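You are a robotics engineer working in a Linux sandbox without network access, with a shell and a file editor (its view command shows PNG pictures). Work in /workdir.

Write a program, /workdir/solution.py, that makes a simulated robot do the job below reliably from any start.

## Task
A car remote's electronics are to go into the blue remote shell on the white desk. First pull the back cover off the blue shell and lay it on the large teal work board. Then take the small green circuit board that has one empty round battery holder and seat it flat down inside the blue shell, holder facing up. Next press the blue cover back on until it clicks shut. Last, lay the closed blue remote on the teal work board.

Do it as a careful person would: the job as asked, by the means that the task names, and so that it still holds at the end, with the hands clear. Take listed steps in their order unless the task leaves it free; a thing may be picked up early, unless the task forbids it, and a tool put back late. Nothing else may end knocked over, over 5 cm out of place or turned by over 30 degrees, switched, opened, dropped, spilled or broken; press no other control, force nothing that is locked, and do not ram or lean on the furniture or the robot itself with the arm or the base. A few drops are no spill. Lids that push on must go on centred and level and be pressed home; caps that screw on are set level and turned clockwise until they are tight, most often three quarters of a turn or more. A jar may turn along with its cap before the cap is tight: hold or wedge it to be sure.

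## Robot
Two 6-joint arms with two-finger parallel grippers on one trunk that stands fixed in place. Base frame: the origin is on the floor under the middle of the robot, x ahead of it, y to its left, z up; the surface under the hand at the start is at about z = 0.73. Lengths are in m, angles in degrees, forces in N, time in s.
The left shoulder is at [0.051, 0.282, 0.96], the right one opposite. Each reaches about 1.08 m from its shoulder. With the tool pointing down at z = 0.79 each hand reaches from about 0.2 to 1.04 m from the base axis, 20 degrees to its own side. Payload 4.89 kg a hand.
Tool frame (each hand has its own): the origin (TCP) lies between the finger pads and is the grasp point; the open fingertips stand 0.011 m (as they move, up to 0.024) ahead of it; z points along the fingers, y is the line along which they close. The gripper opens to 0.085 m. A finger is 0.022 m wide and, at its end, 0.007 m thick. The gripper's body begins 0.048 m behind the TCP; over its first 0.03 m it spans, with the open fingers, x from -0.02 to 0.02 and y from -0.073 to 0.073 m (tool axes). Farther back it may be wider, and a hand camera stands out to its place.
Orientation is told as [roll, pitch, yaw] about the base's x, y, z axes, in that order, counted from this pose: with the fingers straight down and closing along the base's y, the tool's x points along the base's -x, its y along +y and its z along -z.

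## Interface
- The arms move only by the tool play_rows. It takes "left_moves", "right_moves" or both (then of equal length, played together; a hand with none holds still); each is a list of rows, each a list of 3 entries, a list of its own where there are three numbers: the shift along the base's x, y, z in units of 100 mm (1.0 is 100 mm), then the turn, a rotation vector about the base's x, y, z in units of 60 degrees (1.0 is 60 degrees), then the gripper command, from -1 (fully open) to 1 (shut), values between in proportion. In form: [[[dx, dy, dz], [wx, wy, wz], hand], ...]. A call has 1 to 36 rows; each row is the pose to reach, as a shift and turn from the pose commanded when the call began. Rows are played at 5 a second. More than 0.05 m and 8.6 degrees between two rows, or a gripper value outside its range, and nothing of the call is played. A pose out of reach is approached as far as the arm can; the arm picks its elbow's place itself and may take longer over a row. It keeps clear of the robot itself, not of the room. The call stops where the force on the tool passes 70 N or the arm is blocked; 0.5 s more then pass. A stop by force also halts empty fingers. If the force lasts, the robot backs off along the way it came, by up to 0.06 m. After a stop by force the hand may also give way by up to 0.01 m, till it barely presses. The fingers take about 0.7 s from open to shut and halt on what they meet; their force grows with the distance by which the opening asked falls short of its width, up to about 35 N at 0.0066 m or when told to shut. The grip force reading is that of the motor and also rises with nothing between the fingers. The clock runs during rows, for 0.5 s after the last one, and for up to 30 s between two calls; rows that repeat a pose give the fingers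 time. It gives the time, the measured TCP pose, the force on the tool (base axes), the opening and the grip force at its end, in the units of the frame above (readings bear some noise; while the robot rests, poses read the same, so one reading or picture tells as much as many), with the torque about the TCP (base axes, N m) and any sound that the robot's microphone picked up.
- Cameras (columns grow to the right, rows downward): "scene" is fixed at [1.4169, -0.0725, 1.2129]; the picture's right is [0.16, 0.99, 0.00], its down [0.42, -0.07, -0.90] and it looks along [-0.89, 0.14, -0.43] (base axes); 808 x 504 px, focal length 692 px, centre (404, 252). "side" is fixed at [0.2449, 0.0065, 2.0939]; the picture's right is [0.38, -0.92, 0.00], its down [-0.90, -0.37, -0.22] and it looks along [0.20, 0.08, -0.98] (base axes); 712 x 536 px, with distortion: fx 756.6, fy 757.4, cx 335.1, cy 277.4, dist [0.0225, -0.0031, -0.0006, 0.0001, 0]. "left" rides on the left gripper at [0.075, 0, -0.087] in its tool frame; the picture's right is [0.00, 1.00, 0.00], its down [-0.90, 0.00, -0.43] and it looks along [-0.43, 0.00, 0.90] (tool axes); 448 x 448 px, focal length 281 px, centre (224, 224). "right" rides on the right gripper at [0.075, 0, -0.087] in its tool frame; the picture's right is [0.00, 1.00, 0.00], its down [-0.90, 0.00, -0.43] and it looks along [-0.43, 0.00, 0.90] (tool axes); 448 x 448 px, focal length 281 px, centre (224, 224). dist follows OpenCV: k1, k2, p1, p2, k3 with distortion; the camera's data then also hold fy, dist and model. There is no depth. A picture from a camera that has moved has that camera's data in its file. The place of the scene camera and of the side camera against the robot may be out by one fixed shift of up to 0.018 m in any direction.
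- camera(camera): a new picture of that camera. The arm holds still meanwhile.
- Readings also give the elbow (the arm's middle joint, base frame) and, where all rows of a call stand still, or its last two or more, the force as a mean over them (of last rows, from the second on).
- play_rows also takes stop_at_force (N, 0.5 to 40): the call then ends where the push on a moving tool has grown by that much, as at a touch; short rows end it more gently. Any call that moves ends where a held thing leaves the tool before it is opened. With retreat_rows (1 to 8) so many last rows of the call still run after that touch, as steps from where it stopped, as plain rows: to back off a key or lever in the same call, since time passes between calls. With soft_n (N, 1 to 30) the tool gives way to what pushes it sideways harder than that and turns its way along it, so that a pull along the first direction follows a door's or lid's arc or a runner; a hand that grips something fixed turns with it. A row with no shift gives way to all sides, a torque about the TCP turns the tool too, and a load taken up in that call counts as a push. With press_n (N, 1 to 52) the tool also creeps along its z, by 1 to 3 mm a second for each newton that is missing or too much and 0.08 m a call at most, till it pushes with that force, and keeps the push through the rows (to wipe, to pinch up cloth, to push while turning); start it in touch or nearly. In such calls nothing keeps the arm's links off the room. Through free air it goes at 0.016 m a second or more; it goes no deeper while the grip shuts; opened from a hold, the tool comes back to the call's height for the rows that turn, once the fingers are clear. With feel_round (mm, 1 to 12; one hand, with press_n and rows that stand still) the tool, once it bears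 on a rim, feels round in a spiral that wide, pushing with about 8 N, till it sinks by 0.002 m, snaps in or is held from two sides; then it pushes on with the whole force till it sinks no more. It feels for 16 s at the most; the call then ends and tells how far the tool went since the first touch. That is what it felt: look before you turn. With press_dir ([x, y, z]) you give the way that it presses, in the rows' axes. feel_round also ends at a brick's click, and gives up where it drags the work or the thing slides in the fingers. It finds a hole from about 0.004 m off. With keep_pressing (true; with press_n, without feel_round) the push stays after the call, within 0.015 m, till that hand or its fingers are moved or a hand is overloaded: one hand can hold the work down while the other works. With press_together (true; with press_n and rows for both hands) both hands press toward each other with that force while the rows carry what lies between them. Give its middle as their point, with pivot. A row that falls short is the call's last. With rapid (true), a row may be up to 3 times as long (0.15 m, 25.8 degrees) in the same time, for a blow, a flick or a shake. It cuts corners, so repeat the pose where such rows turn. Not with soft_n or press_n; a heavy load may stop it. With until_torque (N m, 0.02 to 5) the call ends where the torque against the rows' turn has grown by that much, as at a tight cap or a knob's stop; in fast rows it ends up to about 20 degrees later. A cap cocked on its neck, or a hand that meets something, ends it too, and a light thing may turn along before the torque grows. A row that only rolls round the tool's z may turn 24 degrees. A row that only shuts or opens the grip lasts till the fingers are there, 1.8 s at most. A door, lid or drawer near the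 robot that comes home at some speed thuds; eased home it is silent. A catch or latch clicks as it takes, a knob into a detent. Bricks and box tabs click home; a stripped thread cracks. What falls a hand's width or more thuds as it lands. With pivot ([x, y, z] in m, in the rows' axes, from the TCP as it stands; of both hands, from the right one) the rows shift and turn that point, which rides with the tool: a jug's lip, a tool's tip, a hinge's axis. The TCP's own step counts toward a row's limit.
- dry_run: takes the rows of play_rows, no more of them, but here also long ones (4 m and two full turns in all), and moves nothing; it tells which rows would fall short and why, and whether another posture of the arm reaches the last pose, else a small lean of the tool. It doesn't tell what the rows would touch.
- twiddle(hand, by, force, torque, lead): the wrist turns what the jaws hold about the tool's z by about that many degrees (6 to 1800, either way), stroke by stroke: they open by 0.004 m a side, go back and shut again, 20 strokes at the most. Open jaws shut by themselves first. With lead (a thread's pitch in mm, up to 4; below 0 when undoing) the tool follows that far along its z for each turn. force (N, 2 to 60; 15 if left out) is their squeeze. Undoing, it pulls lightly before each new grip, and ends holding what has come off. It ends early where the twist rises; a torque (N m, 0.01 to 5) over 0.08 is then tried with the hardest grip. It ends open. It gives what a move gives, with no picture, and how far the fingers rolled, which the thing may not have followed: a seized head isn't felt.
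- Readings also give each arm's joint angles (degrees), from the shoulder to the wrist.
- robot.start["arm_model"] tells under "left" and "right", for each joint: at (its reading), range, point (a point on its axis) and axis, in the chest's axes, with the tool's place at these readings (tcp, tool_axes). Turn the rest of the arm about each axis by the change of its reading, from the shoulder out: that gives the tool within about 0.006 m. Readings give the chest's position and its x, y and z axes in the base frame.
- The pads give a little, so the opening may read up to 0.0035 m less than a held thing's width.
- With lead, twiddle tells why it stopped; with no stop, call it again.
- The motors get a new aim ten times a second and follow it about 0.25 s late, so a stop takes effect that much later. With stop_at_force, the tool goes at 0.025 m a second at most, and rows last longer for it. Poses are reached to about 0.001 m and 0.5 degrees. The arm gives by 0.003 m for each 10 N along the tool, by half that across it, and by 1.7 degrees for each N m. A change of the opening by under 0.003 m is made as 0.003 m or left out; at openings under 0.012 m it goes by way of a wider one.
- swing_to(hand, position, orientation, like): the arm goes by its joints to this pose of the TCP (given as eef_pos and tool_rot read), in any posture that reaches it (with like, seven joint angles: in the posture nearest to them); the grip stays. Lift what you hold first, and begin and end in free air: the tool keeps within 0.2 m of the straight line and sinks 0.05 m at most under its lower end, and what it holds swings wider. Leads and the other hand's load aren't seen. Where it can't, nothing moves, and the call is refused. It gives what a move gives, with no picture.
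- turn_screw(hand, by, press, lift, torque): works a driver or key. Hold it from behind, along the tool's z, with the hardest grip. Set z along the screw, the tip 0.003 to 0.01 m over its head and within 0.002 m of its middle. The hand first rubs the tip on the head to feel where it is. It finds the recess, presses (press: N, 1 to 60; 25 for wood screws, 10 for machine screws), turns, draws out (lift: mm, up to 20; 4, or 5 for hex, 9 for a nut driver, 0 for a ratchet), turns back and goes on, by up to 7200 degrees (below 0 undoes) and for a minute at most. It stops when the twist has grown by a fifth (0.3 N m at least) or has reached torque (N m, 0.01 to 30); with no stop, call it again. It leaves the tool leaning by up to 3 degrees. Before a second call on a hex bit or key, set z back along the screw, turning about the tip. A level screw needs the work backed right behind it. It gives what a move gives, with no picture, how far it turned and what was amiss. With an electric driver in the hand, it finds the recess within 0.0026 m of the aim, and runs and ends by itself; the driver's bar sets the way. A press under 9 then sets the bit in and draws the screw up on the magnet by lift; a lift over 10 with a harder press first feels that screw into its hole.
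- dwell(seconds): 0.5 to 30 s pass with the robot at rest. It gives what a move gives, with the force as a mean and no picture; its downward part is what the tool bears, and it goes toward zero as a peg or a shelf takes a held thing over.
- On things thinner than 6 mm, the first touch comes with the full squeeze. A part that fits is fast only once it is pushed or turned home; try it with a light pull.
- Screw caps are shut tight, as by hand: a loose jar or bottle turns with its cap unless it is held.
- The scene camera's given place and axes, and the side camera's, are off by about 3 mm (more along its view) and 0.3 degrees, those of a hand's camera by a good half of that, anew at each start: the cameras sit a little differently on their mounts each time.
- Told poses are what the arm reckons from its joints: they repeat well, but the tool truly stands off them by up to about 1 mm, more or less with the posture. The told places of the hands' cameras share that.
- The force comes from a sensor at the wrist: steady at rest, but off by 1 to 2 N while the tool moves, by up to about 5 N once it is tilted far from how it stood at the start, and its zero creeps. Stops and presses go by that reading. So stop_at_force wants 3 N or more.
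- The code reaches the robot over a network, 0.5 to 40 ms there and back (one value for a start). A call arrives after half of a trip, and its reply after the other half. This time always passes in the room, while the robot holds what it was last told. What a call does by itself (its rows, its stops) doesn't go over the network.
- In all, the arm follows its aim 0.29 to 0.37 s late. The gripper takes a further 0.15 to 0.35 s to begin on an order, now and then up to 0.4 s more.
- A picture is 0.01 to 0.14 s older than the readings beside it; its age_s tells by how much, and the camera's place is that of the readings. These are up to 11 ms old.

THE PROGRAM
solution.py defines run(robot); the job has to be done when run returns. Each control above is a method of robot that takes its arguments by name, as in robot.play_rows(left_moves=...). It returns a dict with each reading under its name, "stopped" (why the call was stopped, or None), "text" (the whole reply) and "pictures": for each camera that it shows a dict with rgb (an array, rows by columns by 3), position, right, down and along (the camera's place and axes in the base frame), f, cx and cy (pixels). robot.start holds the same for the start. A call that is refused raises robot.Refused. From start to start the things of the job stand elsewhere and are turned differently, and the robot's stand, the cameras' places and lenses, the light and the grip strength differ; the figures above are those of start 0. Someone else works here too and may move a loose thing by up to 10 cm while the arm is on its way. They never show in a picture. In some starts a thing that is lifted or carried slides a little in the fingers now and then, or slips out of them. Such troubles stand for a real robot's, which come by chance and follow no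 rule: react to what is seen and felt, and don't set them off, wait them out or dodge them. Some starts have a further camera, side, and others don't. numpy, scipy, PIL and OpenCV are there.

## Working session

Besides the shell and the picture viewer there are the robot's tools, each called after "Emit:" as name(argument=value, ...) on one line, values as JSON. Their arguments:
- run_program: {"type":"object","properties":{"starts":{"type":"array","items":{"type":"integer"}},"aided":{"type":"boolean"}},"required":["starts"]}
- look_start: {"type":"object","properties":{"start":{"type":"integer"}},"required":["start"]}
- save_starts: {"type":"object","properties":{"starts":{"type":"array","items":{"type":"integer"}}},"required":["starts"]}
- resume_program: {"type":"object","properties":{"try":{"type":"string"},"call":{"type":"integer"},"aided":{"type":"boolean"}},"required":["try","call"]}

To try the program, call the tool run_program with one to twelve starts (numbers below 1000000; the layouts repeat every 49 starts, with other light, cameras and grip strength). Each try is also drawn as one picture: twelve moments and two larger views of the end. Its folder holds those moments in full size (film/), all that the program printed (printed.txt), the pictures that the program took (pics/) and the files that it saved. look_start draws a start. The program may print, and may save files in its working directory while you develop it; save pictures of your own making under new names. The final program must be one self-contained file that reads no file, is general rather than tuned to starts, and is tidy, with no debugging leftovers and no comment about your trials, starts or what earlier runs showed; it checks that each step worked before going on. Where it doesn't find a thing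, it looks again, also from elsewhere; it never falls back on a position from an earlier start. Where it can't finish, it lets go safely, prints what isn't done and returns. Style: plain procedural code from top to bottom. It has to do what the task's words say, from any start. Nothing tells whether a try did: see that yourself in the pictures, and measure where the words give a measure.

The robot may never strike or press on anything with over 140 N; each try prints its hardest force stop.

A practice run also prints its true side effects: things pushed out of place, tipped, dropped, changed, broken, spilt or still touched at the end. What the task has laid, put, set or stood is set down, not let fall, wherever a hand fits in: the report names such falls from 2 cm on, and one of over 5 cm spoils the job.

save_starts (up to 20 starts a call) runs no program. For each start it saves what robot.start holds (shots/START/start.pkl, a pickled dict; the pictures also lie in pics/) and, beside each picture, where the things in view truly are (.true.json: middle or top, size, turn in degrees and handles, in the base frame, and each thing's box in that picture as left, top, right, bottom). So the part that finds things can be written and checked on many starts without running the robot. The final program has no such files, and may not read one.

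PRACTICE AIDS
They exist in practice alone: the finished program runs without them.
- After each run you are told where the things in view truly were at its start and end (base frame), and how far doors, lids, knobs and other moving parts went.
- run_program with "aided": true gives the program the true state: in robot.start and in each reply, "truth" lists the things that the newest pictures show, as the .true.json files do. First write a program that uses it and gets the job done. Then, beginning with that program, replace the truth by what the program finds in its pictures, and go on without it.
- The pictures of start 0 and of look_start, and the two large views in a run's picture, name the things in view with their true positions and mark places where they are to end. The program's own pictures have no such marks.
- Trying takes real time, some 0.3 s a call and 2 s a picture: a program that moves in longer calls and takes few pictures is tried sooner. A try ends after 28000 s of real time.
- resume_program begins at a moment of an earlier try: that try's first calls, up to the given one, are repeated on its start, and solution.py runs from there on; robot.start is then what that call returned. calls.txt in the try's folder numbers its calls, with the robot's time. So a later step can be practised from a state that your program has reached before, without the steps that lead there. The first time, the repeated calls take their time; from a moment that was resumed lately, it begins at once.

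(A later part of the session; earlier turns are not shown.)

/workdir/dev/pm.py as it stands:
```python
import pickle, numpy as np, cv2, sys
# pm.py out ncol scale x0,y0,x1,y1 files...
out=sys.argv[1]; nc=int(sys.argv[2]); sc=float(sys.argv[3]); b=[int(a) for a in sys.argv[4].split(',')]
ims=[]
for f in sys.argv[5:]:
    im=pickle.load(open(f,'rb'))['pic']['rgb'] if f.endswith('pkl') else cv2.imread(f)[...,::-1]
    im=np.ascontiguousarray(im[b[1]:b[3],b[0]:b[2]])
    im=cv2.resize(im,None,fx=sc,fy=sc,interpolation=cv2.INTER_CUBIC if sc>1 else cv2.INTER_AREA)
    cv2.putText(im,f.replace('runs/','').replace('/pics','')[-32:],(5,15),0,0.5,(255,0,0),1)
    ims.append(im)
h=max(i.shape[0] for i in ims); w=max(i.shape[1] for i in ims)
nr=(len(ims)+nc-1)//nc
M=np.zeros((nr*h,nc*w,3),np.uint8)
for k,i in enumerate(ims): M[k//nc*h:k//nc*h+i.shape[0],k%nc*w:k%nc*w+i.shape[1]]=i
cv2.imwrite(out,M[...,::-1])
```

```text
 328.4 press 12 l [0.5373, -0.1568, 0.7692] [0.1, -0.1, -21.1] F [-2.24, 2.14, 10.39] w 0.0 33.1 ['heard: snap']
 341.3 cover top l [0.5371, -0.1577, 0.7699] [-0.2, 0.0, -21.1] F [-0.5, -0.1, 1.5] w 0.0 32.8 [] ('cover', (array([ 0.537, -0.157,  0.742]), 159.0, 0, [0.739, 0.746]))
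 348.1 cover gripped l [0.5279, -0.1531, 0.7629] [-0.2, -0.1, -21.1] F [0.02, 0.06, -0.02] w 0.0396 42.1 [] ('cover', (array([ 0.537, -0.157,  0.742]), 159.0, 0, [0.739, 0.746]))
 350.3 up l [0.5274, -0.1532, 0.7933] [-0.2, 0.0, -21.1] F [0.16, -0.05, -0.97] w 0.0396 42.7 [] ('cover', (array([ 0.537, -0.157,  0.773]), 159.0, 0, [0.769, 0.776])) ('shell', (array([ 0.537, -0.157,  0.765]), 159.0, 0, [0.761, 0.769]))
 356.7 down l [0.4802, 0.0596, 0.7749] [0.2, 0.1, 0.1] F [-0.3, -0.3, 0.8] w 0.0396 42.4 [] ('cover', (array([0.49 , 0.06 , 0.754]), -180.0, 0, [0.751, 0.758])) ('shell', (array([0.49 , 0.06 , 0.747]), 180.0, 0, [0.742, 0.751]))

start 37: the program ran to its end; ended at 398 s after 282 calls; force stops 0; side effects: none; picture: runs/017_start37/film.png
truly, at the start (base frame, m): new remote shell middle [0.637, -0.14, 0.735], turned -180.0 degrees; work board middle [0.692, 0.16, 0.736], turned 95.0 degrees; grey remote's circuit board middle [0.847, -0.173, 0.732], turned -120.0 degrees; blue remote's front shell top [0.63, -0.14, 0.736], turned -180.0 degrees; coin cell middle [0.592, -0.365, 0.736], turned -90.0 degrees; coin cell middle [0.589, -0.395, 0.736], turned -90.0 degrees; cell tray middle [0.59, -0.395, 0.733], turned 90.0 degrees; coin cell middle [0.592, -0.425, 0.736], turned -90.0 degrees; small plastic bag middle [0.613, 0.165, 0.744]; small plastic bag middle [0.608, 0.248, 0.744]; signal tester button middle [0.736, -0.325, 0.755], slid to -0.0 (shut 0.0, open 0.002); open plastic bag middle [0.6, 0.355, 0.789]; signal tester middle [0.73, -0.325, 0.741], turned -90.0 degrees; remote back cover middle [0.63, -0.14, 0.742], turned -180.0 degrees; cell tester button middle [0.721, -0.415, 0.755], slid to -0.0 (shut 0.0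, open 0.002); cell tester middle [0.715, -0.415, 0.742], turned -90.0 degrees
truly, at the end (base frame, m): new remote shell middle [0.639, -0.142, 0.735], turned -180.0 degrees; work board middle [0.692, 0.16, 0.736], turned 95.0 degrees; grey remote's circuit board middle [0.633, -0.14, 0.739], turned 178.0 degrees; blue remote's front shell top [0.632, -0.142, 0.736], turned -180.0 degrees; open plastic bag middle [0.6, 0.355, 0.789]; small plastic bag middle [0.608, 0.248, 0.744]; coin cell middle [0.592, -0.365, 0.736], turned -90.0 degrees; small plastic bag middle [0.613, 0.165, 0.744]; coin cell middle [0.589, -0.395, 0.736], turned -90.0 degrees; cell tray middle [0.59, -0.395, 0.733], turned 90.0 degrees; coin cell middle [0.592, -0.425, 0.736], turned -90.0 degrees; signal tester button middle [0.736, -0.325, 0.755], slid to -0.0 (shut 0.0, open 0.002); cell tester button middle [0.721, -0.415, 0.755], slid to -0.0 (shut 0.0, open 0.002); signal tester middle [0.73, -0.325, 0.741], turned -90.0 degrees; grey remote cell clip middle [0.627, -0.14, 0.74], slid to -0.0 (shut 0.0, open 0.003); cell tester middle [0.715, -0.415, 0.742], turned -90.0 degrees
truly, parts that move: signal tester button slides from 0 (shut) to 2 (open) mm: -0 at the start, -0 to -0 on the way, -0 at the end; cell tester button slides from 0 (shut) to 2 (open) mm: -0 at the start, -0 to -0 on the way, -0 at the end; grey remote cell clip slides from 0 (shut) to 3 (open) mm: -0 at the start, -0 to -0 on the way, -0 at the end

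 227.2 beside r [0.58, -0.1894, 0.779] [0.1, 0.1, -179.8] F [0.57, -0.11, 0.28] w 0.025 37.2 [] ('pcb', (array([ 0.594, -0.189,  0.756]), -179.0, 0, [0.754, 0.758]))
 234.9 rim r [0.6183, -0.139, 0.7633] [0.1, 0.1, 179.1] F [0.2, 0.0, 1.0] w 0.025 38.3 [] ('pcb', (array([ 0.632, -0.139,  0.74 ]), 180.0, 0, [0.738, 0.742])) ('shell', (array([ 0.632, -0.14 ,  0.735]), -180.0, 2, [0.73, 0.74]))
 237.0 dropped r [0.6183, -0.139, 0.7633] [0.1, 0.1, 179.1] F [0.28, -0.02, 0.66] w 0.0326 0.0 [] ('pcb', (array([ 0.633, -0.137,  0.74 ]), -179.0, 6, [0.736, 0.743])) ('shell', (array([ 0.632, -0.14 ,  0.735]), -180.0, 0, [0.73, 0.739]))
 318.6 cover top l [0.6297, -0.0098, 0.7723] [0.2, 0.2, 0.1] F [0.1, 0.5, 0.6] w 0.0 30.2 [] ('cover', (array([ 0.63 , -0.01 ,  0.745]), -180.0, 0, [0.742, 0.749]))
 325.9 cover gripped l [0.6196, -0.0099, 0.7655] [0.2, 0.2, 0.1] F [-0.54, -0.15, -0.17] w 0.0397 37.5 [] ('cover', (array([ 0.63 , -0.01 ,  0.745]), -180.0, 0, [0.742, 0.749]))
 329.9 beside l [0.6669, -0.085, 0.7835] [-0.1, 0.1, 0.1] F [0.17, 0.54, -0.21] w 0.0397 37.6 [] ('cover', (array([ 0.678, -0.085,  0.763]), -180.0, 0, [0.76, 0.767]))
 338.0 cover on l [0.6209, -0.1398, 0.764] [-0.1, 0.3, -0.2] F [-0.4, 0.7, 1.2] w 0.0397 37.5 [] ('cover', (array([ 0.632, -0.14 ,  0.744]), 180.0, 0, [0.74, 0.747])) ('shell', (array([ 0.632, -0.14 ,  0.735]), -180.0, 1, [0.73, 0.739]))
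 347.8 top l [0.6322, -0.1401, 0.7707] [-0.1, 0.3, -0.2] F [-0.4, 0.1, 2.0] w 0.0 30.7 [] ('cover', (array([ 0.632, -0.14 ,  0.744]), 180.0, 0, [0.74, 0.747]))
 361.1 press 36 l [0.633, -0.1412, 0.7693] [-0.4, 0.0, -0.2] F [-7.02, 4.34, 34.75] w 0.0 28.0 ['heard: snap, click, click']
 374.6 cover top l [0.6317, -0.1409, 0.7707] [-0.2, 0.2, -0.1] F [-0.3, 0.7, 0.5] w 0.0 29.9 ['heard: pop'] ('cover', (array([ 0.632, -0.14 ,  0.744]), 180.0, 0, [0.74, 0.747]))
 381.8 cover gripped l [0.6224, -0.1414, 0.7633] [-0.2, 0.1, -0.1] F [-0.07, 0.28, -0.32] w 0.0397 37.5 [] ('cover', (array([ 0.632, -0.141,  0.744]), -178.0, 1, [0.74, 0.748]))
 384.1 up l [0.6214, -0.141, 0.7935] [-0.2, 0.1, -0.1] F [-0.54, 0.33, -1.12] w 0.0397 37.7 [] ('cover', (array([ 0.632, -0.141,  0.774]), -178.0, 1, [0.77, 0.778])) ('shell', (array([ 0.632, -0.142,  0.735]), -180.0, 0, [0.73, 0.739]))
 391.4 down l [0.6205, -0.0099, 0.7666] [0.3, -0.1, -0.1] F [-0.8, 0.9, -0.6] w 0.0397 37.7 [] ('cover', (array([ 0.631, -0.01 ,  0.747]), -178.0, 1, [0.743, 0.751])) ('shell', (array([ 0.632, -0.142,  0.735]), -180.0, 0, [0.73, 0.739]))

start 40: the program ran to its end; ended at 389 s after 284 calls; force stops 0; side effects: none; picture: runs/017_start40/film.png
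truly, at the start (base frame, m): new remote shell middle [0.587, -0.14, 0.735], turned -180.0 degrees; work board middle [0.56, 0.141, 0.736], turned -161.0 degrees; grey remote's circuit board middle [0.534, -0.298, 0.732], turned -9.0 degrees; blue remote's front shell top [0.58, -0.14, 0.736], turned -180.0 degrees; cell tester button middle [0.671, -0.415, 0.755], slid to -0.0 (shut 0.0, open 0.002); signal tester button middle [0.686, -0.325, 0.755], slid to -0.0 (shut 0.0, open 0.002); cell tester middle [0.665, -0.415, 0.742], turned -90.0 degrees; signal tester middle [0.68, -0.325, 0.741], turned -90.0 degrees; coin cell middle [0.539, -0.395, 0.736], turned -90.0 degrees; coin cell middle [0.542, -0.365, 0.736], turned -90.0 degrees; coin cell middle [0.542, -0.425, 0.736], turned -90.0 degrees; cell tray middle [0.54, -0.395, 0.733], turned 90.0 degrees; small plastic bag middle [0.563, 0.165, 0.744]; remote shell middle [0.607, -0.519, 0.741], turned 176.0 degrees; remote shell middle [0.693, -0.519, 0.741], turned 3.0 degrees; used cell pot middle [0.772, -0.44, 0.753], turned -90.0 degrees
truly, at the end (base frame, m): new remote shell middle [0.587, -0.142, 0.735], turned -179.0 degrees; work board middle [0.56, 0.141, 0.736], turned -161.0 degrees; grey remote's circuit board middle [0.579, -0.141, 0.738], turned -179.0 degrees; blue remote's front shell top [0.58, -0.142, 0.736], turned -179.0 degrees; small plastic bag middle [0.558, 0.248, 0.744]; open plastic bag middle [0.548, 0.361, 0.783]; small plastic bag middle [0.563, 0.165, 0.744]; coin cell middle [0.542, -0.365, 0.736], turned -90.0 degrees; coin cell middle [0.539, -0.395, 0.736], turned -90.0 degrees; cell tray middle [0.54, -0.395, 0.733], turned 90.0 degrees; coin cell middle [0.542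, -0.425, 0.736], turned -90.0 degrees; signal tester button middle [0.686, -0.325, 0.755], slid to -0.0 (shut 0.0, open 0.002); cell tester button middle [0.671, -0.415, 0.755], slid to -0.0 (shut 0.0, open 0.002); signal tester middle [0.68, -0.325, 0.741], turned -90.0 degrees; cell tester middle [0.665, -0.415, 0.742], turned -90.0 degrees; remote back cover middle [0.539, 0.021, 0.745], turned -180.0 degrees
truly, parts that move: cell tester button slides from 0 (shut) to 2 (open) mm: -0 at the start, -0 to -0 on the way, -0 at the end; signal tester button slides from 0 (shut) to 2 (open) mm: -0 at the start, -0 to -0 on the way, -0 at the end; grey remote cell clip slides from 0 (shut) to 3 (open) mm: -0 at the start, -0 to 1.8 on the way, -0 at the end
))
 215.7 beside r [0.5302, -0.1908, 0.7793] [-0.1, -0.2, 180.0] F [-0.32, -0.1, 0.28] w 0.0248 22.2 [] ('pcb', (array([ 0.545, -0.191,  0.756]), 180.0, 0, [0.754, 0.758]))
 223.2 rim r [0.5645, -0.1406, 0.7626] [-0.1, -0.3, -178.6] F [-0.6, 0.3, 1.1] w 0.0248 21.7 [] ('pcb', (array([ 0.579, -0.141,  0.74 ]), -179.0, 0, [0.737, 0.742])) ('shell', (array([ 0.579, -0.141,  0.735]), -179.0, 0, [0.73, 0.739]))
 225.2 dropped r [0.5645, -0.1406, 0.7626] [-0.1, -0.3, -178.6] F [-0.37, 0.3, 0.51] w 0.0332 0.1 [] ('pcb', (array([ 0.579, -0.141,  0.738]), -179.0, 0, [0.736, 0.74])) ('shell', (array([ 0.579, -0.141,  0.735]), -179.0, 0, [0.73, 0.739]))
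 305.1 cover top l [0.5401, 0.0192, 0.7727] [-0.1, 0.1, 0.4] F [0.0, -0.4, 0.7] w 0.0 13.2 [] ('cover', (array([0.54 , 0.019, 0.745]), 180.0, 0, [0.742, 0.749]))
 312.0 cover gripped l [0.5299, 0.0187, 0.7655] [-0.1, 0.1, 0.4] F [-0.29, -0.18, 0.88] w 0.0396 21.8 [] ('cover', (array([0.54 , 0.018, 0.745]), -180.0, 0, [0.742, 0.749]))
   STOP left stopped in row 6 (left hand): the held thing left the tool; the commanded pose is now the measured one [ 0.599  -0.068   0.7835]
 315.6 beside l [0.599, -0.068, 0.7835] [0.0, -0.2, 0.9] F [-0.9, 0.2, 0.9] w 0.0288 0.0 [] ('cover', (array([ 0.573, -0.016,  0.745]), 176.0, 0, [0.742, 0.749]))
 324.1 cover on l [0.5736, -0.2427, 0.7574] [0.0, 0.2, 5.2] F [0.6, -0.4, 0.7] w 0.0 16.7 [] ('cover', (array([ 0.573, -0.016,  0.745]), 176.0, 0, [0.742, 0.749])) ('shell', (array([ 0.579, -0.141,  0.735]), -179.0, 0, [0.73, 0.739]))
 334.4 top l [0.5785, -0.1409, 0.7644] [0.0, 0.2, 5.2] F [-0.3, -0.2, 1.3] w 0.0 12.3 [] ('cover', (array([ 0.573, -0.016,  0.745]), 176.0, 0, [0.742, 0.749]))
 367.0 cover top l [0.5732, -0.016, 0.7727] [0.0, -0.3, -3.9] F [-0.7, -0.1, 1.2] w 0.0 18.2 [] ('cover', (array([ 0.573, -0.016,  0.745]), 176.0, 0, [0.742, 0.749]))
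 373.8 cover gripped l [0.5628, -0.0152, 0.7649] [0.0, -0.3, -3.9] F [-0.7, 0.61, 1.25] w 0.0396 21.7 [] ('cover', (array([ 0.572, -0.016,  0.745]), 176.0, 0, [0.742, 0.749]))
 376.1 up l [0.5635, -0.0156, 0.7956] [0.0, -0.3, -3.9] F [-0.1, 0.04, -0.09] w 0.0396 22.1 [] ('cover', (array([ 0.573, -0.017,  0.776]), 176.0, 0, [0.772, 0.779])) ('shell', (array([ 0.58 , -0.142,  0.735]), -179.0, 0, [0.73, 0.739]))
 382.4 down l [0.5299, 0.0202, 0.7682] [0.1, 0.1, -0.1] F [-0.2, -0.2, 0.6] w 0.0396 21.7 [] ('cover', (array([0.539, 0.02 , 0.749]), -180.0, 1, [0.744, 0.753])) ('shell', (array([ 0.58 , -0.142,  0.735]), -179.0, 0, [0.73, 0.739]))

start 45: the program ran to its end; ended at 388 s after 273 calls; force stops 0; side effects: none; picture: runs/017_start45/film.png
truly, at the start (base frame, m): new remote shell middle [0.587, -0.09, 0.735], turned -180.0 degrees; work board middle [0.544, 0.166, 0.736], turned 179.0 degrees; grey remote's circuit board middle [0.782, -0.178, 0.732], turned 112.0 degrees; blue remote's front shell top [0.58, -0.09, 0.736], turned -180.0 degrees; coin cell middle [0.542, -0.315, 0.736], turned -90.0 degrees; coin cell middle [0.539, -0.345, 0.736], turned -90.0 degrees; cell tray middle [0.54, -0.345, 0.733], turned 90.0 degrees; signal tester button middle [0.686, -0.275, 0.755], slid to -0.0 (shut 0.0, open 0.002); coin cell middle [0.542, -0.375, 0.736], turned -90.0 degrees; cell tester button middle [0.671, -0.365, 0.755], slid to -0.0 (shut 0.0, open 0.002); signal tester middle [0.68, -0.275, 0.741], turned -90.0 degrees; cell tester middle [0.665, -0.365, 0.742], turned -90.0 degrees; plastic job tag middle [0.682, -0.18, 0.731], turned -94.0 degrees; remote back cover middle [0.58, -0.09, 0.742], turned -180.0 degrees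; remote shell middle [0.607, -0.469, 0.741], turned 176.0 degrees; plastic job tag middle [0.729, -0.168, 0.731], turned -87.0 degrees
truly, at the end (base frame, m): new remote shell middle [0.587, 0.061, 0.747], turned 179.0 degrees; work board middle [0.544, 0.166, 0.736], turned 179.0 degrees; grey remote's circuit board middle [0.58, 0.061, 0.75], turned 180.0 degrees; blue remote's front shell top [0.58, 0.061, 0.748], turned 179.0 degrees; small plastic bag middle [0.563, 0.215, 0.744]; coin cell middle [0.542, -0.315, 0.736], turned -90.0 degrees; coin cell middle [0.539, -0.345, 0.736], turned -90.0 degrees; cell tray middle [0.54, -0.345, 0.733], turned 90.0 degrees; small plastic bag middle [0.558, 0.298, 0.744]; coin cell middle [0.542, -0.375, 0.736], turned -90.0 degrees; cell tester button middle [0.671, -0.365, 0.755], slid to -0.0 (shut 0.0, open 0.002); open plastic bag middle [0.55, 0.405, 0.777]; remote back cover middle [0.58, 0.061, 0.754], turned 180.0 degrees; cell tester middle [0.665, -0.365, 0.742], turned -90.0 degrees; signal tester button middle [0.686, -0.275, 0.755], slid to -0.0 (shut 0.0, open 0.002); signal tester middle [0.68, -0.275, 0.741], turned -90.0 degrees
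truly, parts that move: signal tester button slides from 0 (shut) to 2 (open) mm: -0 at the start, -0 to -0 on the way, -0 at the end; cell tester button slides from 0 (shut) to 2 (open) mm: -0 at the start, -0 to -0 on the way, -0 at the end; grey remote cell clip slides from 0 (shut) to 3 (open) mm: -0 at the start, -0 to -0 on the way, -0 at the end
, [0.755, 0.759]))
 221.0 beside r [0.5311, -0.1402, 0.7794] [0.2, -0.1, -180.0] F [-0.17, -0.08, 0.13] w 0.0248 24.7 [] ('pcb', (array([ 0.546, -0.14 ,  0.757]), -179.0, 0, [0.754, 0.759]))
 229.4 rim r [0.5647, -0.0898, 0.7624] [-0.1, -0.1, -179.6] F [-0.5, 0.0, 1.8] w 0.0248 24.4 [] ('pcb', (array([ 0.58 , -0.089,  0.739]), -179.0, 0, [0.737, 0.742])) ('shell', (array([ 0.58 , -0.089,  0.735]), -179.0, 0, [0.73, 0.739]))
 231.5 dropped r [0.5648, -0.0897, 0.7617] [-0.1, 0.0, -179.6] F [-0.23, 0.03, 0.6] w 0.0333 0.1 [] ('pcb', (array([ 0.58 , -0.089,  0.738]), -179.0, 0, [0.736, 0.74])) ('shell', (array([ 0.58 , -0.089,  0.735]), -179.0, 0, [0.73, 0.739]))
 315.5 cover top l [0.5791, -0.0093, 0.7729] [0.2, -0.1, -37.8] F [0.1, -0.8, 0.5] w 0.0 21.0 [] ('cover', (array([ 0.579, -0.009,  0.745]), 142.0, 0, [0.742, 0.749]))
 323.0 cover gripped l [0.5703, -0.0025, 0.7658] [0.2, -0.1, -37.8] F [-0.1, 0.15, 0.62] w 0.0395 24.6 [] ('cover', (array([ 0.579, -0.009,  0.745]), 142.0, 0, [0.742, 0.749]))
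 327.1 beside l [0.6147, -0.0334, 0.7834] [-0.2, 0.1, 1.1] F [-0.25, -0.1, -0.27] w 0.0395 24.9 [] ('cover', (array([ 0.625, -0.033,  0.763]), -179.0, 1, [0.759, 0.767]))
 335.4 cover on l [0.5688, -0.0895, 0.7639] [0.4, 0.0, 1.0] F [0.2, -0.4, 0.9] w 0.0395 25.2 [] ('cover', (array([ 0.58 , -0.089,  0.743]), -179.0, 0, [0.74, 0.747])) ('shell', (array([ 0.58 , -0.089,  0.735]), -179.0, 0, [0.73, 0.739]))
 345.2 top l [0.5803, -0.089, 0.7711] [0.4, 0.0, 1.0] F [0.1, -0.3, 1.3] w 0.0 18.5 [] ('cover', (array([ 0.58 , -0.089,  0.743]), -179.0, 0, [0.74, 0.747]))
 352.1 press 20 l [0.5805, -0.0893, 0.7692] [0.3, -0.1, 1.0] F [-3.95, 2.53, 18.52] w 0.0 15.0 ['heard: snap']
 365.7 cover top l [0.5797, -0.0891, 0.7698] [-0.3, 0.1, 1.0] F [-0.1, -0.1, 1.8] w 0.0 20.2 [] ('cover', (array([ 0.58 , -0.089,  0.742]), -179.0, 0, [0.739, 0.746]))
 373.2 cover gripped l [0.5698, -0.0893, 0.7633] [-0.3, 0.1, 1.0] F [-0.44, -0.35, 0.43] w 0.0395 23.9 [] ('cover', (array([ 0.58 , -0.089,  0.742]), -179.0, 0, [0.739, 0.746]))
 375.6 up l [0.5699, -0.089, 0.7927] [-0.3, 0.1, 1.0] F [-0.13, 0.0, -1.23] w 0.0395 24.5 [] ('cover', (array([ 0.58 , -0.089,  0.772]), -179.0, 0, [0.768, 0.775])) ('shell', (array([ 0.58 , -0.089,  0.764]), -179.0, 0, [0.76, 0.768]))
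 381.6 down l [0.5702, 0.0607, 0.7751] [0.2, 0.1, 0.0] F [-0.3, 0.2, 1.5] w 0.0395 25.0 [] ('cover', (array([0.58 , 0.061, 0.754]), 180.0, 0, [0.751, 0.758])) ('shell', (array([0.58 , 0.061, 0.747]), 179.0, 0, [0.742, 0.751]))
```

```bash
cd /workdir; for s in 1 2 5 12 17 21 33 37 40 45; do echo "== $s"; grep -E "offsets|STOP|MOVED|pull|shell gripped|take|shell down|cover down|pcb face|pcb gripped|pcb up|  up l" runs/017_start$s/printed.txt | python3 -c "
import sys,re
pl=[]
for l in sys.stdin:
    l=l.strip().replace('array','').replace('; the commanded pose is now the measured one','')
    if ' pull l' in l:
        pl.append(re.search(r'F \[.*?, .*?, (.*?)\]',l).group(1)+('POP' if 'pop' in l else '')); continue
    if 'pulled' in l: print('   pulls',pl)
    l=re.sub(r'\] \[[^\]]*\] F \[[^,]*, [^,]*,',' ] Fz',l,1)
    print(l[:190])
"; done
```

```text
== 1
offsets 0.0015 -0.003
75.6 shell gripped r [0.6405, -0.1042, 0.7749 ] Fz 0.53] w 0.0396 40.3 [] ('shell', (([ 0.631, -0.09 ,  0.775]), 125.0, 1, [0.77, 0.779]))
   pulls ['-2.72', '-7.46', '-11.86', '-14.85', '-0.19POP']
83.7 pulled r [0.6399, -0.1034, 0.7752 ] Fz 0.17] w 0.0396 40.2 [] ('cover', (([ 0.63 , -0.091,  0.797]), 125.0, 1, [0.794, 0.801])) ('shell', (([ 0.63 , -0.089,  0.775]), 125.0, 1, [0.771, 
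STOP left stopped in row 9 (left hand): the held thing left the tool [0.5904 0.0697 0.7811]
90.3 cover down l [0.5894, 0.0702, 0.7723 ] Fz 1.1] w 0.0 29.8 [] ('cover', (([0.605, 0.069, 0.745]), 174.0, 0, [0.742, 0.749]))
100.5 take l [0.6186, -0.0729, 0.7934 ] Fz 1.27] w 0.0392 40.2 [] ('shell', (([ 0.63 , -0.089,  0.775]), 125.0, 0, [0.77, 0.779]))
114.8 shell down l [0.6089, -0.0897, 0.753 ] Fz 2.2] w 0.0392 40.1 [] ('shell', (([ 0.628, -0.089,  0.735]), -180.0, 0, [0.73, 0.739]))
205.3 pcb face r [0.6461, -0.1582, 0.7544 ] Fz 0.1] w 0.0284 0.2 [] ('pcb', (([ 0.632, -0.164,  0.732]), 21.0, 0, [0.73, 0.734]))
207.6 pcb gripped r [0.646, -0.1582, 0.7548 ] Fz 0.54] w 0.0248 39.5 [] ('pcb', (([ 0.632, -0.163,  0.732]), 20.0, 0, [0.73, 0.734]))
209.8 pcb up r [0.6462, -0.1584, 0.779 ] Fz -0.74] w 0.0248 39.6 [] ('pcb', (([ 0.632, -0.163,  0.756]), 20.0, 0, [0.754, 0.758]))
STOP right stopped in row 7 (right hand): the held thing left the tool [ 0.6266 -0.1527  0.7801]
== 2
offsets 0.0 0.0
77.3 shell gripped r [0.5415, -0.1565, 0.7739 ] Fz 0.47] w 0.0393 24.0 [] ('shell', (([ 0.53 , -0.139,  0.774]), 125.0, 0, [0.77, 0.778]))
   pulls ['-6.05', '-10.61', '-0.24POP']
82.3 pulled r [0.5415, -0.1564, 0.7741 ] Fz -0.17] w 0.0393 23.9 [] ('cover', (([ 0.53 , -0.139,  0.791]), 125.0, 0, [0.788, 0.795])) ('shell', (([ 0.53 , -0.139,  0.774]), 125.0, 0, [0.77, 
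90.7 cover down l [0.6105, 0.0796, 0.766 ] Fz 0.5] w 0.0395 24.3 [] ('cover', (([0.62 , 0.08 , 0.745]), 180.0, 0, [0.742, 0.749]))
101.1 take l [0.5178, -0.123, 0.7928 ] Fz 1.21] w 0.0393 23.5 [] ('shell', (([ 0.53 , -0.139,  0.774]), 125.0, 0, [0.77, 0.779]))
115.3 shell down l [0.5094, -0.1393, 0.7531 ] Fz 1.6] w 0.0393 24.0 [] ('shell', (([ 0.53 , -0.139,  0.735]), -180.0, 0, [0.73, 0.739]))
210.1 pcb face r [0.6614, -0.1337, 0.7547 ] Fz 0.6] w 0.0281 0.1 [] ('pcb', (([ 0.674, -0.142,  0.732]), 147.0, 0, [0.73, 0.734]))
212.2 pcb gripped r [0.6615, -0.1337, 0.7551 ] Fz 1.02] w 0.0247 23.5 [] ('pcb', (([ 0.674, -0.142,  0.732]), 146.0, 0, [0.73, 0.734]))
214.5 pcb up r [0.6615, -0.1332, 0.7799 ] Fz -0.49] w 0.0247 23.3 [] ('pcb', (([ 0.674, -0.142,  0.757]), 146.0, 0, [0.755, 0.759]))
== 5
offsets 0.0015 -0.003
76.4 shell gripped r [0.5901, -0.105, 0.7763 ] Fz 0.49] w 0.0396 40.3 [] ('shell', (([ 0.579, -0.09 ,  0.775]), 125.0, 1, [0.77, 0.779]))
   pulls ['-3.0', '-7.97', '-14.3', '-1.01POP']
83.0 pulled r [0.589, -0.1045, 0.7761 ] Fz 0.79] w 0.0396 40.2 [] ('cover', (([ 0.58 , -0.091,  0.794]), 125.0, 1, [0.79, 0.798])) ('shell', (([ 0.578, -0.089,  0.775]), 125.0, 1, [0.77, 0.7
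90.6 cover down l [0.54, 0.0799, 0.7671 ] Fz -0.2] w 0.0396 39.6 [] ('cover', (([0.55 , 0.08 , 0.746]), 180.0, 0, [0.742, 0.749]))
100.9 take l [0.568, -0.0734, 0.7943 ] Fz -0.29] w 0.0392 40.0 [] ('shell', (([ 0.579, -0.089,  0.775]), 125.0, 1, [0.77, 0.779]))
115.1 shell down l [0.5591, -0.0895, 0.7544 ] Fz 0.3] w 0.0392 39.7 [] ('shell', (([ 0.578, -0.09 ,  0.735]), 179.0, 1, [0.73, 0.739]))
207.1 pcb face r [0.517, -0.1926, 0.7547 ] Fz 0.6] w 0.0281 0.0 [] ('pcb', (([ 0.517, -0.178,  0.732]), -91.0, 0, [0.73, 0.734]))
209.2 pcb gripped r [0.517, -0.1925, 0.7551 ] Fz 1.21] w 0.0248 39.2 [] ('pcb', (([ 0.517, -0.178,  0.732]), -92.0, 0, [0.73, 0.734]))
211.4 pcb up r [0.5167, -0.1927, 0.7795 ] Fz 0.38] w 0.0248 39.6 [] ('pcb', (([ 0.517, -0.178,  0.757]), -92.0, 0, [0.755, 0.758]))
== 12
offsets 0.0 0.0
77.5 shell gripped r [0.5914, -0.1568, 0.7747 ] Fz 0.94] w 0.0396 29.4 [] ('shell', (([ 0.58 , -0.141,  0.775]), 126.0, 0, [0.77, 0.779]))
   pulls ['-5.78', '-12.03', '-0.45POP']
82.5 pulled r [0.5917, -0.1562, 0.7739 ] Fz 0.4] w 0.0396 29.8 [] ('cover', (([ 0.58 , -0.14 ,  0.792]), 125.0, 0, [0.788, 0.795])) ('shell', (([ 0.58 , -0.14 ,  0.774]), 126.0, 0, [0.77, 0.
90.5 cover down l [0.57, -0.0201, 0.7654 ] Fz 0.4] w 0.0396 29.8 [] ('cover', (([ 0.58 , -0.02 ,  0.745]), 180.0, 0, [0.742, 0.749]))
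100.7 take l [0.5685, -0.1227, 0.7941 ] Fz 0.13] w 0.0393 30.4 [] ('shell', (([ 0.58 , -0.14 ,  0.774]), 125.0, 0, [0.77, 0.778]))
115.0 shell down l [0.5592, -0.1392, 0.7548 ] Fz 1.5] w 0.0393 29.3 [] ('shell', (([ 0.58 , -0.139,  0.735]), -180.0, 0, [0.73, 0.739]))
209.9 pcb face r [0.5527, -0.1935, 0.7547 ] Fz 1.1] w 0.0281 0.1 [] ('pcb', (([ 0.567, -0.197,  0.732]), 164.0, 0, [0.73, 0.734]))
212.0 pcb gripped r [0.5527, -0.1935, 0.7551 ] Fz 1.86] w 0.0248 29.7 [] ('pcb', (([ 0.567, -0.197,  0.732]), 164.0, 0, [0.73, 0.734]))
214.3 pcb up r [0.5525, -0.1933, 0.7795 ] Fz 0.02] w 0.0248 29.9 [] ('pcb', (([ 0.567, -0.197,  0.756]), 164.0, 0, [0.754, 0.758]))
== 17
offsets -0.0015 0.003
78.2 shell gripped r [0.6429, -0.1092, 0.7729 ] Fz -0.05] w 0.0389 23.8 [] ('shell', (([ 0.631, -0.091,  0.774]), 125.0, 0, [0.77, 0.778]))
   pulls ['-5.11', '-9.19', '-13.26', '0.17POP']
84.9 pulled r [0.643, -0.1088, 0.7727 ] Fz -0.82] w 0.0389 23.4 [] ('cover', (([ 0.631, -0.091,  0.794]), 125.0, 0, [0.79, 0.798])) ('shell', (([ 0.631, -0.091,  0.774]), 125.0, 1, [0.769, 0
92.8 cover down l [0.6001, 0.0497, 0.7676 ] Fz 0.9] w 0.0397 23.3 [] ('cover', (([0.61 , 0.049, 0.746]), 177.0, 1, [0.742, 0.75]))
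102.8 take l [0.6183, -0.0722, 0.7939 ] Fz 2.06] w 0.0389 23.7 [] ('shell', (([ 0.63 , -0.091,  0.773]), 125.0, 1, [0.769, 0.778]))
116.4 shell down l [0.6084, -0.0895, 0.7586 ] Fz 1.9] w 0.0373 19.4 [] ('shell', (([ 0.634, -0.09 ,  0.735]), 180.0, 1, [0.73, 0.739]))
210.0 pcb face r [0.8492, -0.3059, 0.7541 ] Fz -0.3] w 0.0281 0.0 [] ('pcb', (([ 0.846, -0.291,  0.732]), -78.0, 0, [0.73, 0.734]))
212.1 pcb gripped r [0.8492, -0.3059, 0.7546 ] Fz -0.28] w 0.0248 24.0 [] ('pcb', (([ 0.846, -0.291,  0.732]), -78.0, 0, [0.73, 0.734]))
214.4 pcb up r [0.8491, -0.3058, 0.779 ] Fz -1.0] w 0.0248 24.0 [] ('pcb', (([ 0.846, -0.29 ,  0.757]), -78.0, 0, [0.755, 0.759]))
STOP right stopped in row 14 (right hand): the held thing left the tool [ 0.5806 -0.1401  0.779 ]
== 21
offsets 0.0015 0.0
74.8 shell gripped r [0.6436, -0.1572, 0.7766 ] Fz -1.45] w 0.0392 29.6 [] ('shell', (([ 0.632, -0.14 ,  0.775]), 125.0, 0, [0.77, 0.779]))
   pulls ['-4.04', '-7.5', '-0.08POP']
79.6 pulled r [0.6424, -0.1564, 0.7766 ] Fz -1.67] w 0.0392 30.2 [] ('cover', (([ 0.632, -0.141,  0.791]), 125.0, 1, [0.787, 0.795])) ('shell', (([ 0.63 , -0.139,  0.775]), 125.0, 1, [0.77, 
87.1 cover down l [0.6199, 0.0297, 0.7671 ] Fz 1.2] w 0.0396 29.7 [] ('cover', (([0.63 , 0.029, 0.745]), 180.0, 0, [0.742, 0.749]))
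STOP left stopped in row 7 (right hand): the held thing left the tool [ 0.6188 -0.1127  0.8322]
96.8 take l [0.6187, -0.1228, 0.7942 ] Fz 0.61] w 0.0 24.3 [] ('shell', (([ 0.628, -0.137,  0.735]), 127.0, 0, [0.73, 0.739]))
109.7 shell down l [0.6104, -0.1404, 0.7628 ] Fz 1.8] w 0.0 19.9 [] ('shell', (([ 0.628, -0.138,  0.735]), 127.0, 3, [0.73, 0.74]))
196.0 pcb face r [0.5557, -0.2348, 0.7544 ] Fz 0.7] w 0.0284 0.0 [] ('pcb', (([ 0.55 , -0.249,  0.732]), 71.0, 0, [0.73, 0.734]))
198.0 pcb gripped r [0.5557, -0.2348, 0.7548 ] Fz 1.73] w 0.0248 30.0 [] ('pcb', (([ 0.55 , -0.249,  0.732]), 71.0, 0, [0.73, 0.734]))
200.2 pcb up r [0.5553, -0.2346, 0.7791 ] Fz 0.21] w 0.0248 29.7 [] ('pcb', (([ 0.55 , -0.249,  0.756]), 71.0, 0, [0.754, 0.758]))
== 33
offsets -0.0015 0.003
74.6 shell gripped r [0.5435, -0.1084, 0.774 ] Fz -0.03] w 0.0387 42.4 [] ('shell', (([ 0.531, -0.09 ,  0.775]), 125.0, 0, [0.771, 0.779]))
   pulls ['-5.63', '-9.54', '-0.41POP']
79.4 pulled r [0.5436, -0.1083, 0.7739 ] Fz -0.22] w 0.0387 42.3 [] ('cover', (([ 0.53 , -0.09 ,  0.792]), 125.0, 0, [0.788, 0.795])) ('shell', (([ 0.531, -0.09 ,  0.775]), 125.0, 0, [0.771,
86.9 cover down l [0.4804, 0.06, 0.7661 ] Fz -0.2] w 0.0396 42.6 [] ('cover', (([0.49 , 0.06 , 0.745]), 179.0, 0, [0.742, 0.749]))
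96.7 take l [0.5184, -0.0725, 0.7941 ] Fz 0.36] w 0.0392 42.4 [] ('shell', (([ 0.531, -0.09 ,  0.775]), 125.0, 0, [0.771, 0.779]))
110.5 shell down l [0.5086, -0.0901, 0.7539 ] Fz 1.0] w 0.0392 42.7 [] ('shell', (([ 0.53 , -0.09 ,  0.735]), 179.0, 1, [0.73, 0.739]))
200.8 pcb face r [0.4563, -0.088, 0.7543 ] Fz 0.9] w 0.0284 0.1 [] ('pcb', (([ 0.451, -0.102,  0.732]), 70.0, 0, [0.73, 0.734]))
202.8 pcb gripped r [0.4562, -0.088, 0.7548 ] Fz 1.89] w 0.0249 42.5 [] ('pcb', (([ 0.451, -0.102,  0.732]), 69.0, 0, [0.73, 0.734]))
205.0 pcb up r [0.4564, -0.088, 0.7794 ] Fz 0.33] w 0.0249 43.3 [] ('pcb', (([ 0.451, -0.102,  0.756]), 69.0, 0, [0.754, 0.758]))
== 37
offsets -0.0015 -0.003
77.5 shell gripped r [0.6399, -0.1537, 0.7725 ] Fz -0.15] w 0.0397 37.7 [] ('shell', (([ 0.631, -0.141,  0.775]), 125.0, 0, [0.771, 0.78]))
   pulls ['-4.02', '-9.03', '-12.98', '-16.57', '-0.99POP']
85.8 pulled r [0.64, -0.1536, 0.7723 ] Fz -0.51] w 0.0397 37.7 [] ('cover', (([ 0.63 , -0.141,  0.798]), 125.0, 0, [0.794, 0.801])) ('shell', (([ 0.631, -0.141,  0.776]), 125.0, 0, [0.771, 0
93.8 cover down l [0.6201, -0.0104, 0.7658 ] Fz -1.0] w 0.0397 37.3 [] ('cover', (([ 0.63 , -0.011,  0.745]), -180.0, 0, [0.742, 0.749]))
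104.0 take l [0.618, -0.122, 0.794 ] Fz 0.53] w 0.0387 38.3 [] ('shell', (([ 0.631, -0.141,  0.776]), 125.0, 0, [0.771, 0.78]))
118.4 shell down l [0.6094, -0.1404, 0.7532 ] Fz 0.8] w 0.0387 37.7 [] ('shell', (([ 0.632, -0.141,  0.735]), -180.0, 1, [0.73, 0.739]))
213.5 pcb face r [0.8343, -0.2356, 0.7544 ] Fz 1.6] w 0.0275 0.4 [] ('pcb', (([ 0.841, -0.223,  0.732]), -120.0, 0, [0.73, 0.734]))
215.6 pcb gripped r [0.8344, -0.2356, 0.7548 ] Fz 2.46] w 0.025 37.9 [] ('pcb', (([ 0.841, -0.223,  0.732]), -119.0, 0, [0.73, 0.734]))
217.9 pcb up r [0.8338, -0.2356, 0.7792 ] Fz -0.22] w 0.025 37.6 [] ('pcb', (([ 0.841, -0.223,  0.757]), -119.0, 0, [0.755, 0.759]))
== 40
offsets -0.0015 0.003
76.8 shell gripped r [0.5935, -0.1602, 0.773 ] Fz -1.09] w 0.0388 22.0 [] ('shell', (([ 0.58 , -0.142,  0.775]), 126.0, 0, [0.77, 0.779]))
   pulls ['-4.88', '-10.14', '-15.52', '-2.31POP']
83.3 pulled r [0.5934, -0.16, 0.7729 ] Fz 1.51] w 0.0388 22.1 [] ('cover', (([ 0.581, -0.142,  0.795]), 126.0, 0, [0.791, 0.798])) ('shell', (([ 0.58 , -0.142,  0.774]), 126.0, 0, [0.77, 0.7
90.9 cover down l [0.5302, 0.02, 0.7657 ] Fz 0.6] w 0.0396 21.9 [] ('cover', (([0.541, 0.019, 0.745]), 180.0, 0, [0.742, 0.749]))
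100.9 take l [0.5683, -0.1236, 0.7943 ] Fz 0.47] w 0.0392 21.6 [] ('shell', (([ 0.58 , -0.142,  0.774]), 126.0, 0, [0.77, 0.779]))
114.3 shell down l [0.5586, -0.1412, 0.7546 ] Fz 0.6] w 0.0392 21.7 [] ('shell', (([ 0.579, -0.141,  0.735]), -179.0, 0, [0.73, 0.739]))
204.9 pcb face r [0.5487, -0.3006, 0.7546 ] Fz 0.9] w 0.0284 0.0 [] ('pcb', (([ 0.534, -0.298,  0.732]), -9.0, 0, [0.73, 0.734]))
207.0 pcb gripped r [0.5487, -0.3006, 0.755 ] Fz 1.45] w 0.0248 21.3 [] ('pcb', (([ 0.534, -0.298,  0.732]), -10.0, 0, [0.73, 0.734]))
209.2 pcb up r [0.5491, -0.3007, 0.779 ] Fz -0.85] w 0.0248 22.0 [] ('pcb', (([ 0.534, -0.298,  0.756]), -10.0, 0, [0.754, 0.758]))
STOP left stopped in row 6 (left hand): the held thing left the tool [ 0.599  -0.068   0.7835]
== 45
offsets 0.0015 0.0
79.5 shell gripped r [0.5916, -0.1062, 0.7765 ] Fz 1.09] w 0.0393 24.4 [] ('shell', (([ 0.58 , -0.09 ,  0.774]), 126.0, 0, [0.77, 0.778]))
   pulls ['-5.98', '-10.86', '-13.42POP']
84.6 pulled r [0.5918, -0.1065, 0.7765 ] Fz 13.64] w 0.0393 24.6 [] ('cover', (([ 0.581, -0.09 ,  0.793]), 126.0, 0, [0.789, 0.796])) ('shell', (([ 0.58 , -0.09 ,  0.774]), 126.0, 0, [0.77, 
STOP left stopped in row 4 (left hand): the held thing left the tool [0.5712 0.0258 0.7986]
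91.9 cover down l [0.5696, 0.06, 0.7661 ] Fz 0.8] w 0.0 15.2 [] ('cover', (([ 0.579, -0.008,  0.745]), 141.0, 0, [0.742, 0.749]))
101.8 take l [0.5682, -0.0727, 0.7942 ] Fz -0.04] w 0.0393 24.5 [] ('shell', (([ 0.58 , -0.089,  0.774]), 126.0, 0, [0.77, 0.778]))
116.3 shell down l [0.5589, -0.0895, 0.7551 ] Fz 1.9] w 0.0393 24.3 [] ('shell', (([ 0.58 , -0.089,  0.735]), -179.0, 0, [0.73, 0.739]))
212.8 pcb face r [0.7759, -0.164, 0.7543 ] Fz 1.2] w 0.028 0.1 [] ('pcb', (([ 0.782, -0.178,  0.732]), 112.0, 0, [0.73, 0.734]))
214.9 pcb gripped r [0.7759, -0.164, 0.7548 ] Fz 1.33] w 0.0248 24.9 [] ('pcb', (([ 0.782, -0.178,  0.732]), 113.0, 0, [0.73, 0.734]))
217.3 pcb up r [0.7758, -0.1642, 0.7796 ] Fz -0.34] w 0.0248 24.2 [] ('pcb', (([ 0.782, -0.178,  0.757]), 113.0, 0, [0.755, 0.759]))<string>:9: DeprecationWarning: 'count' is passed as positional argument
<string>:9: DeprecationWarning: 'count' is passed as positional argument
<string>:9: DeprecationWarning: 'count' is passed as positional argument
<string>:9: DeprecationWarning: 'count' is passed as positional argument
<string>:9: DeprecationWarning: 'count' is passed as positional argument
<string>:9: DeprecationWarning: 'count' is passed as positional argument
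<string>:9: DeprecationWarning: 'count' is passed as positional argument
<string>:9: DeprecationWarning: 'count' is passed as positional argument
<string>:9: DeprecationWarning: 'count' is passed as positional argument
<string>:9: DeprecationWarning: 'count' is passed as positional argument
```

```bash
cd /workdir; python3 dev/pm.py dev/v.png 4 0.9 0,0,448,448 runs/01[67]_start*/001_survey.pkl; python3 dev/pm.py dev/v2.png 4 0.9 0,0,448,448 runs/01[67]_start*/003_survey.pkl
```

```text
(no output)
```

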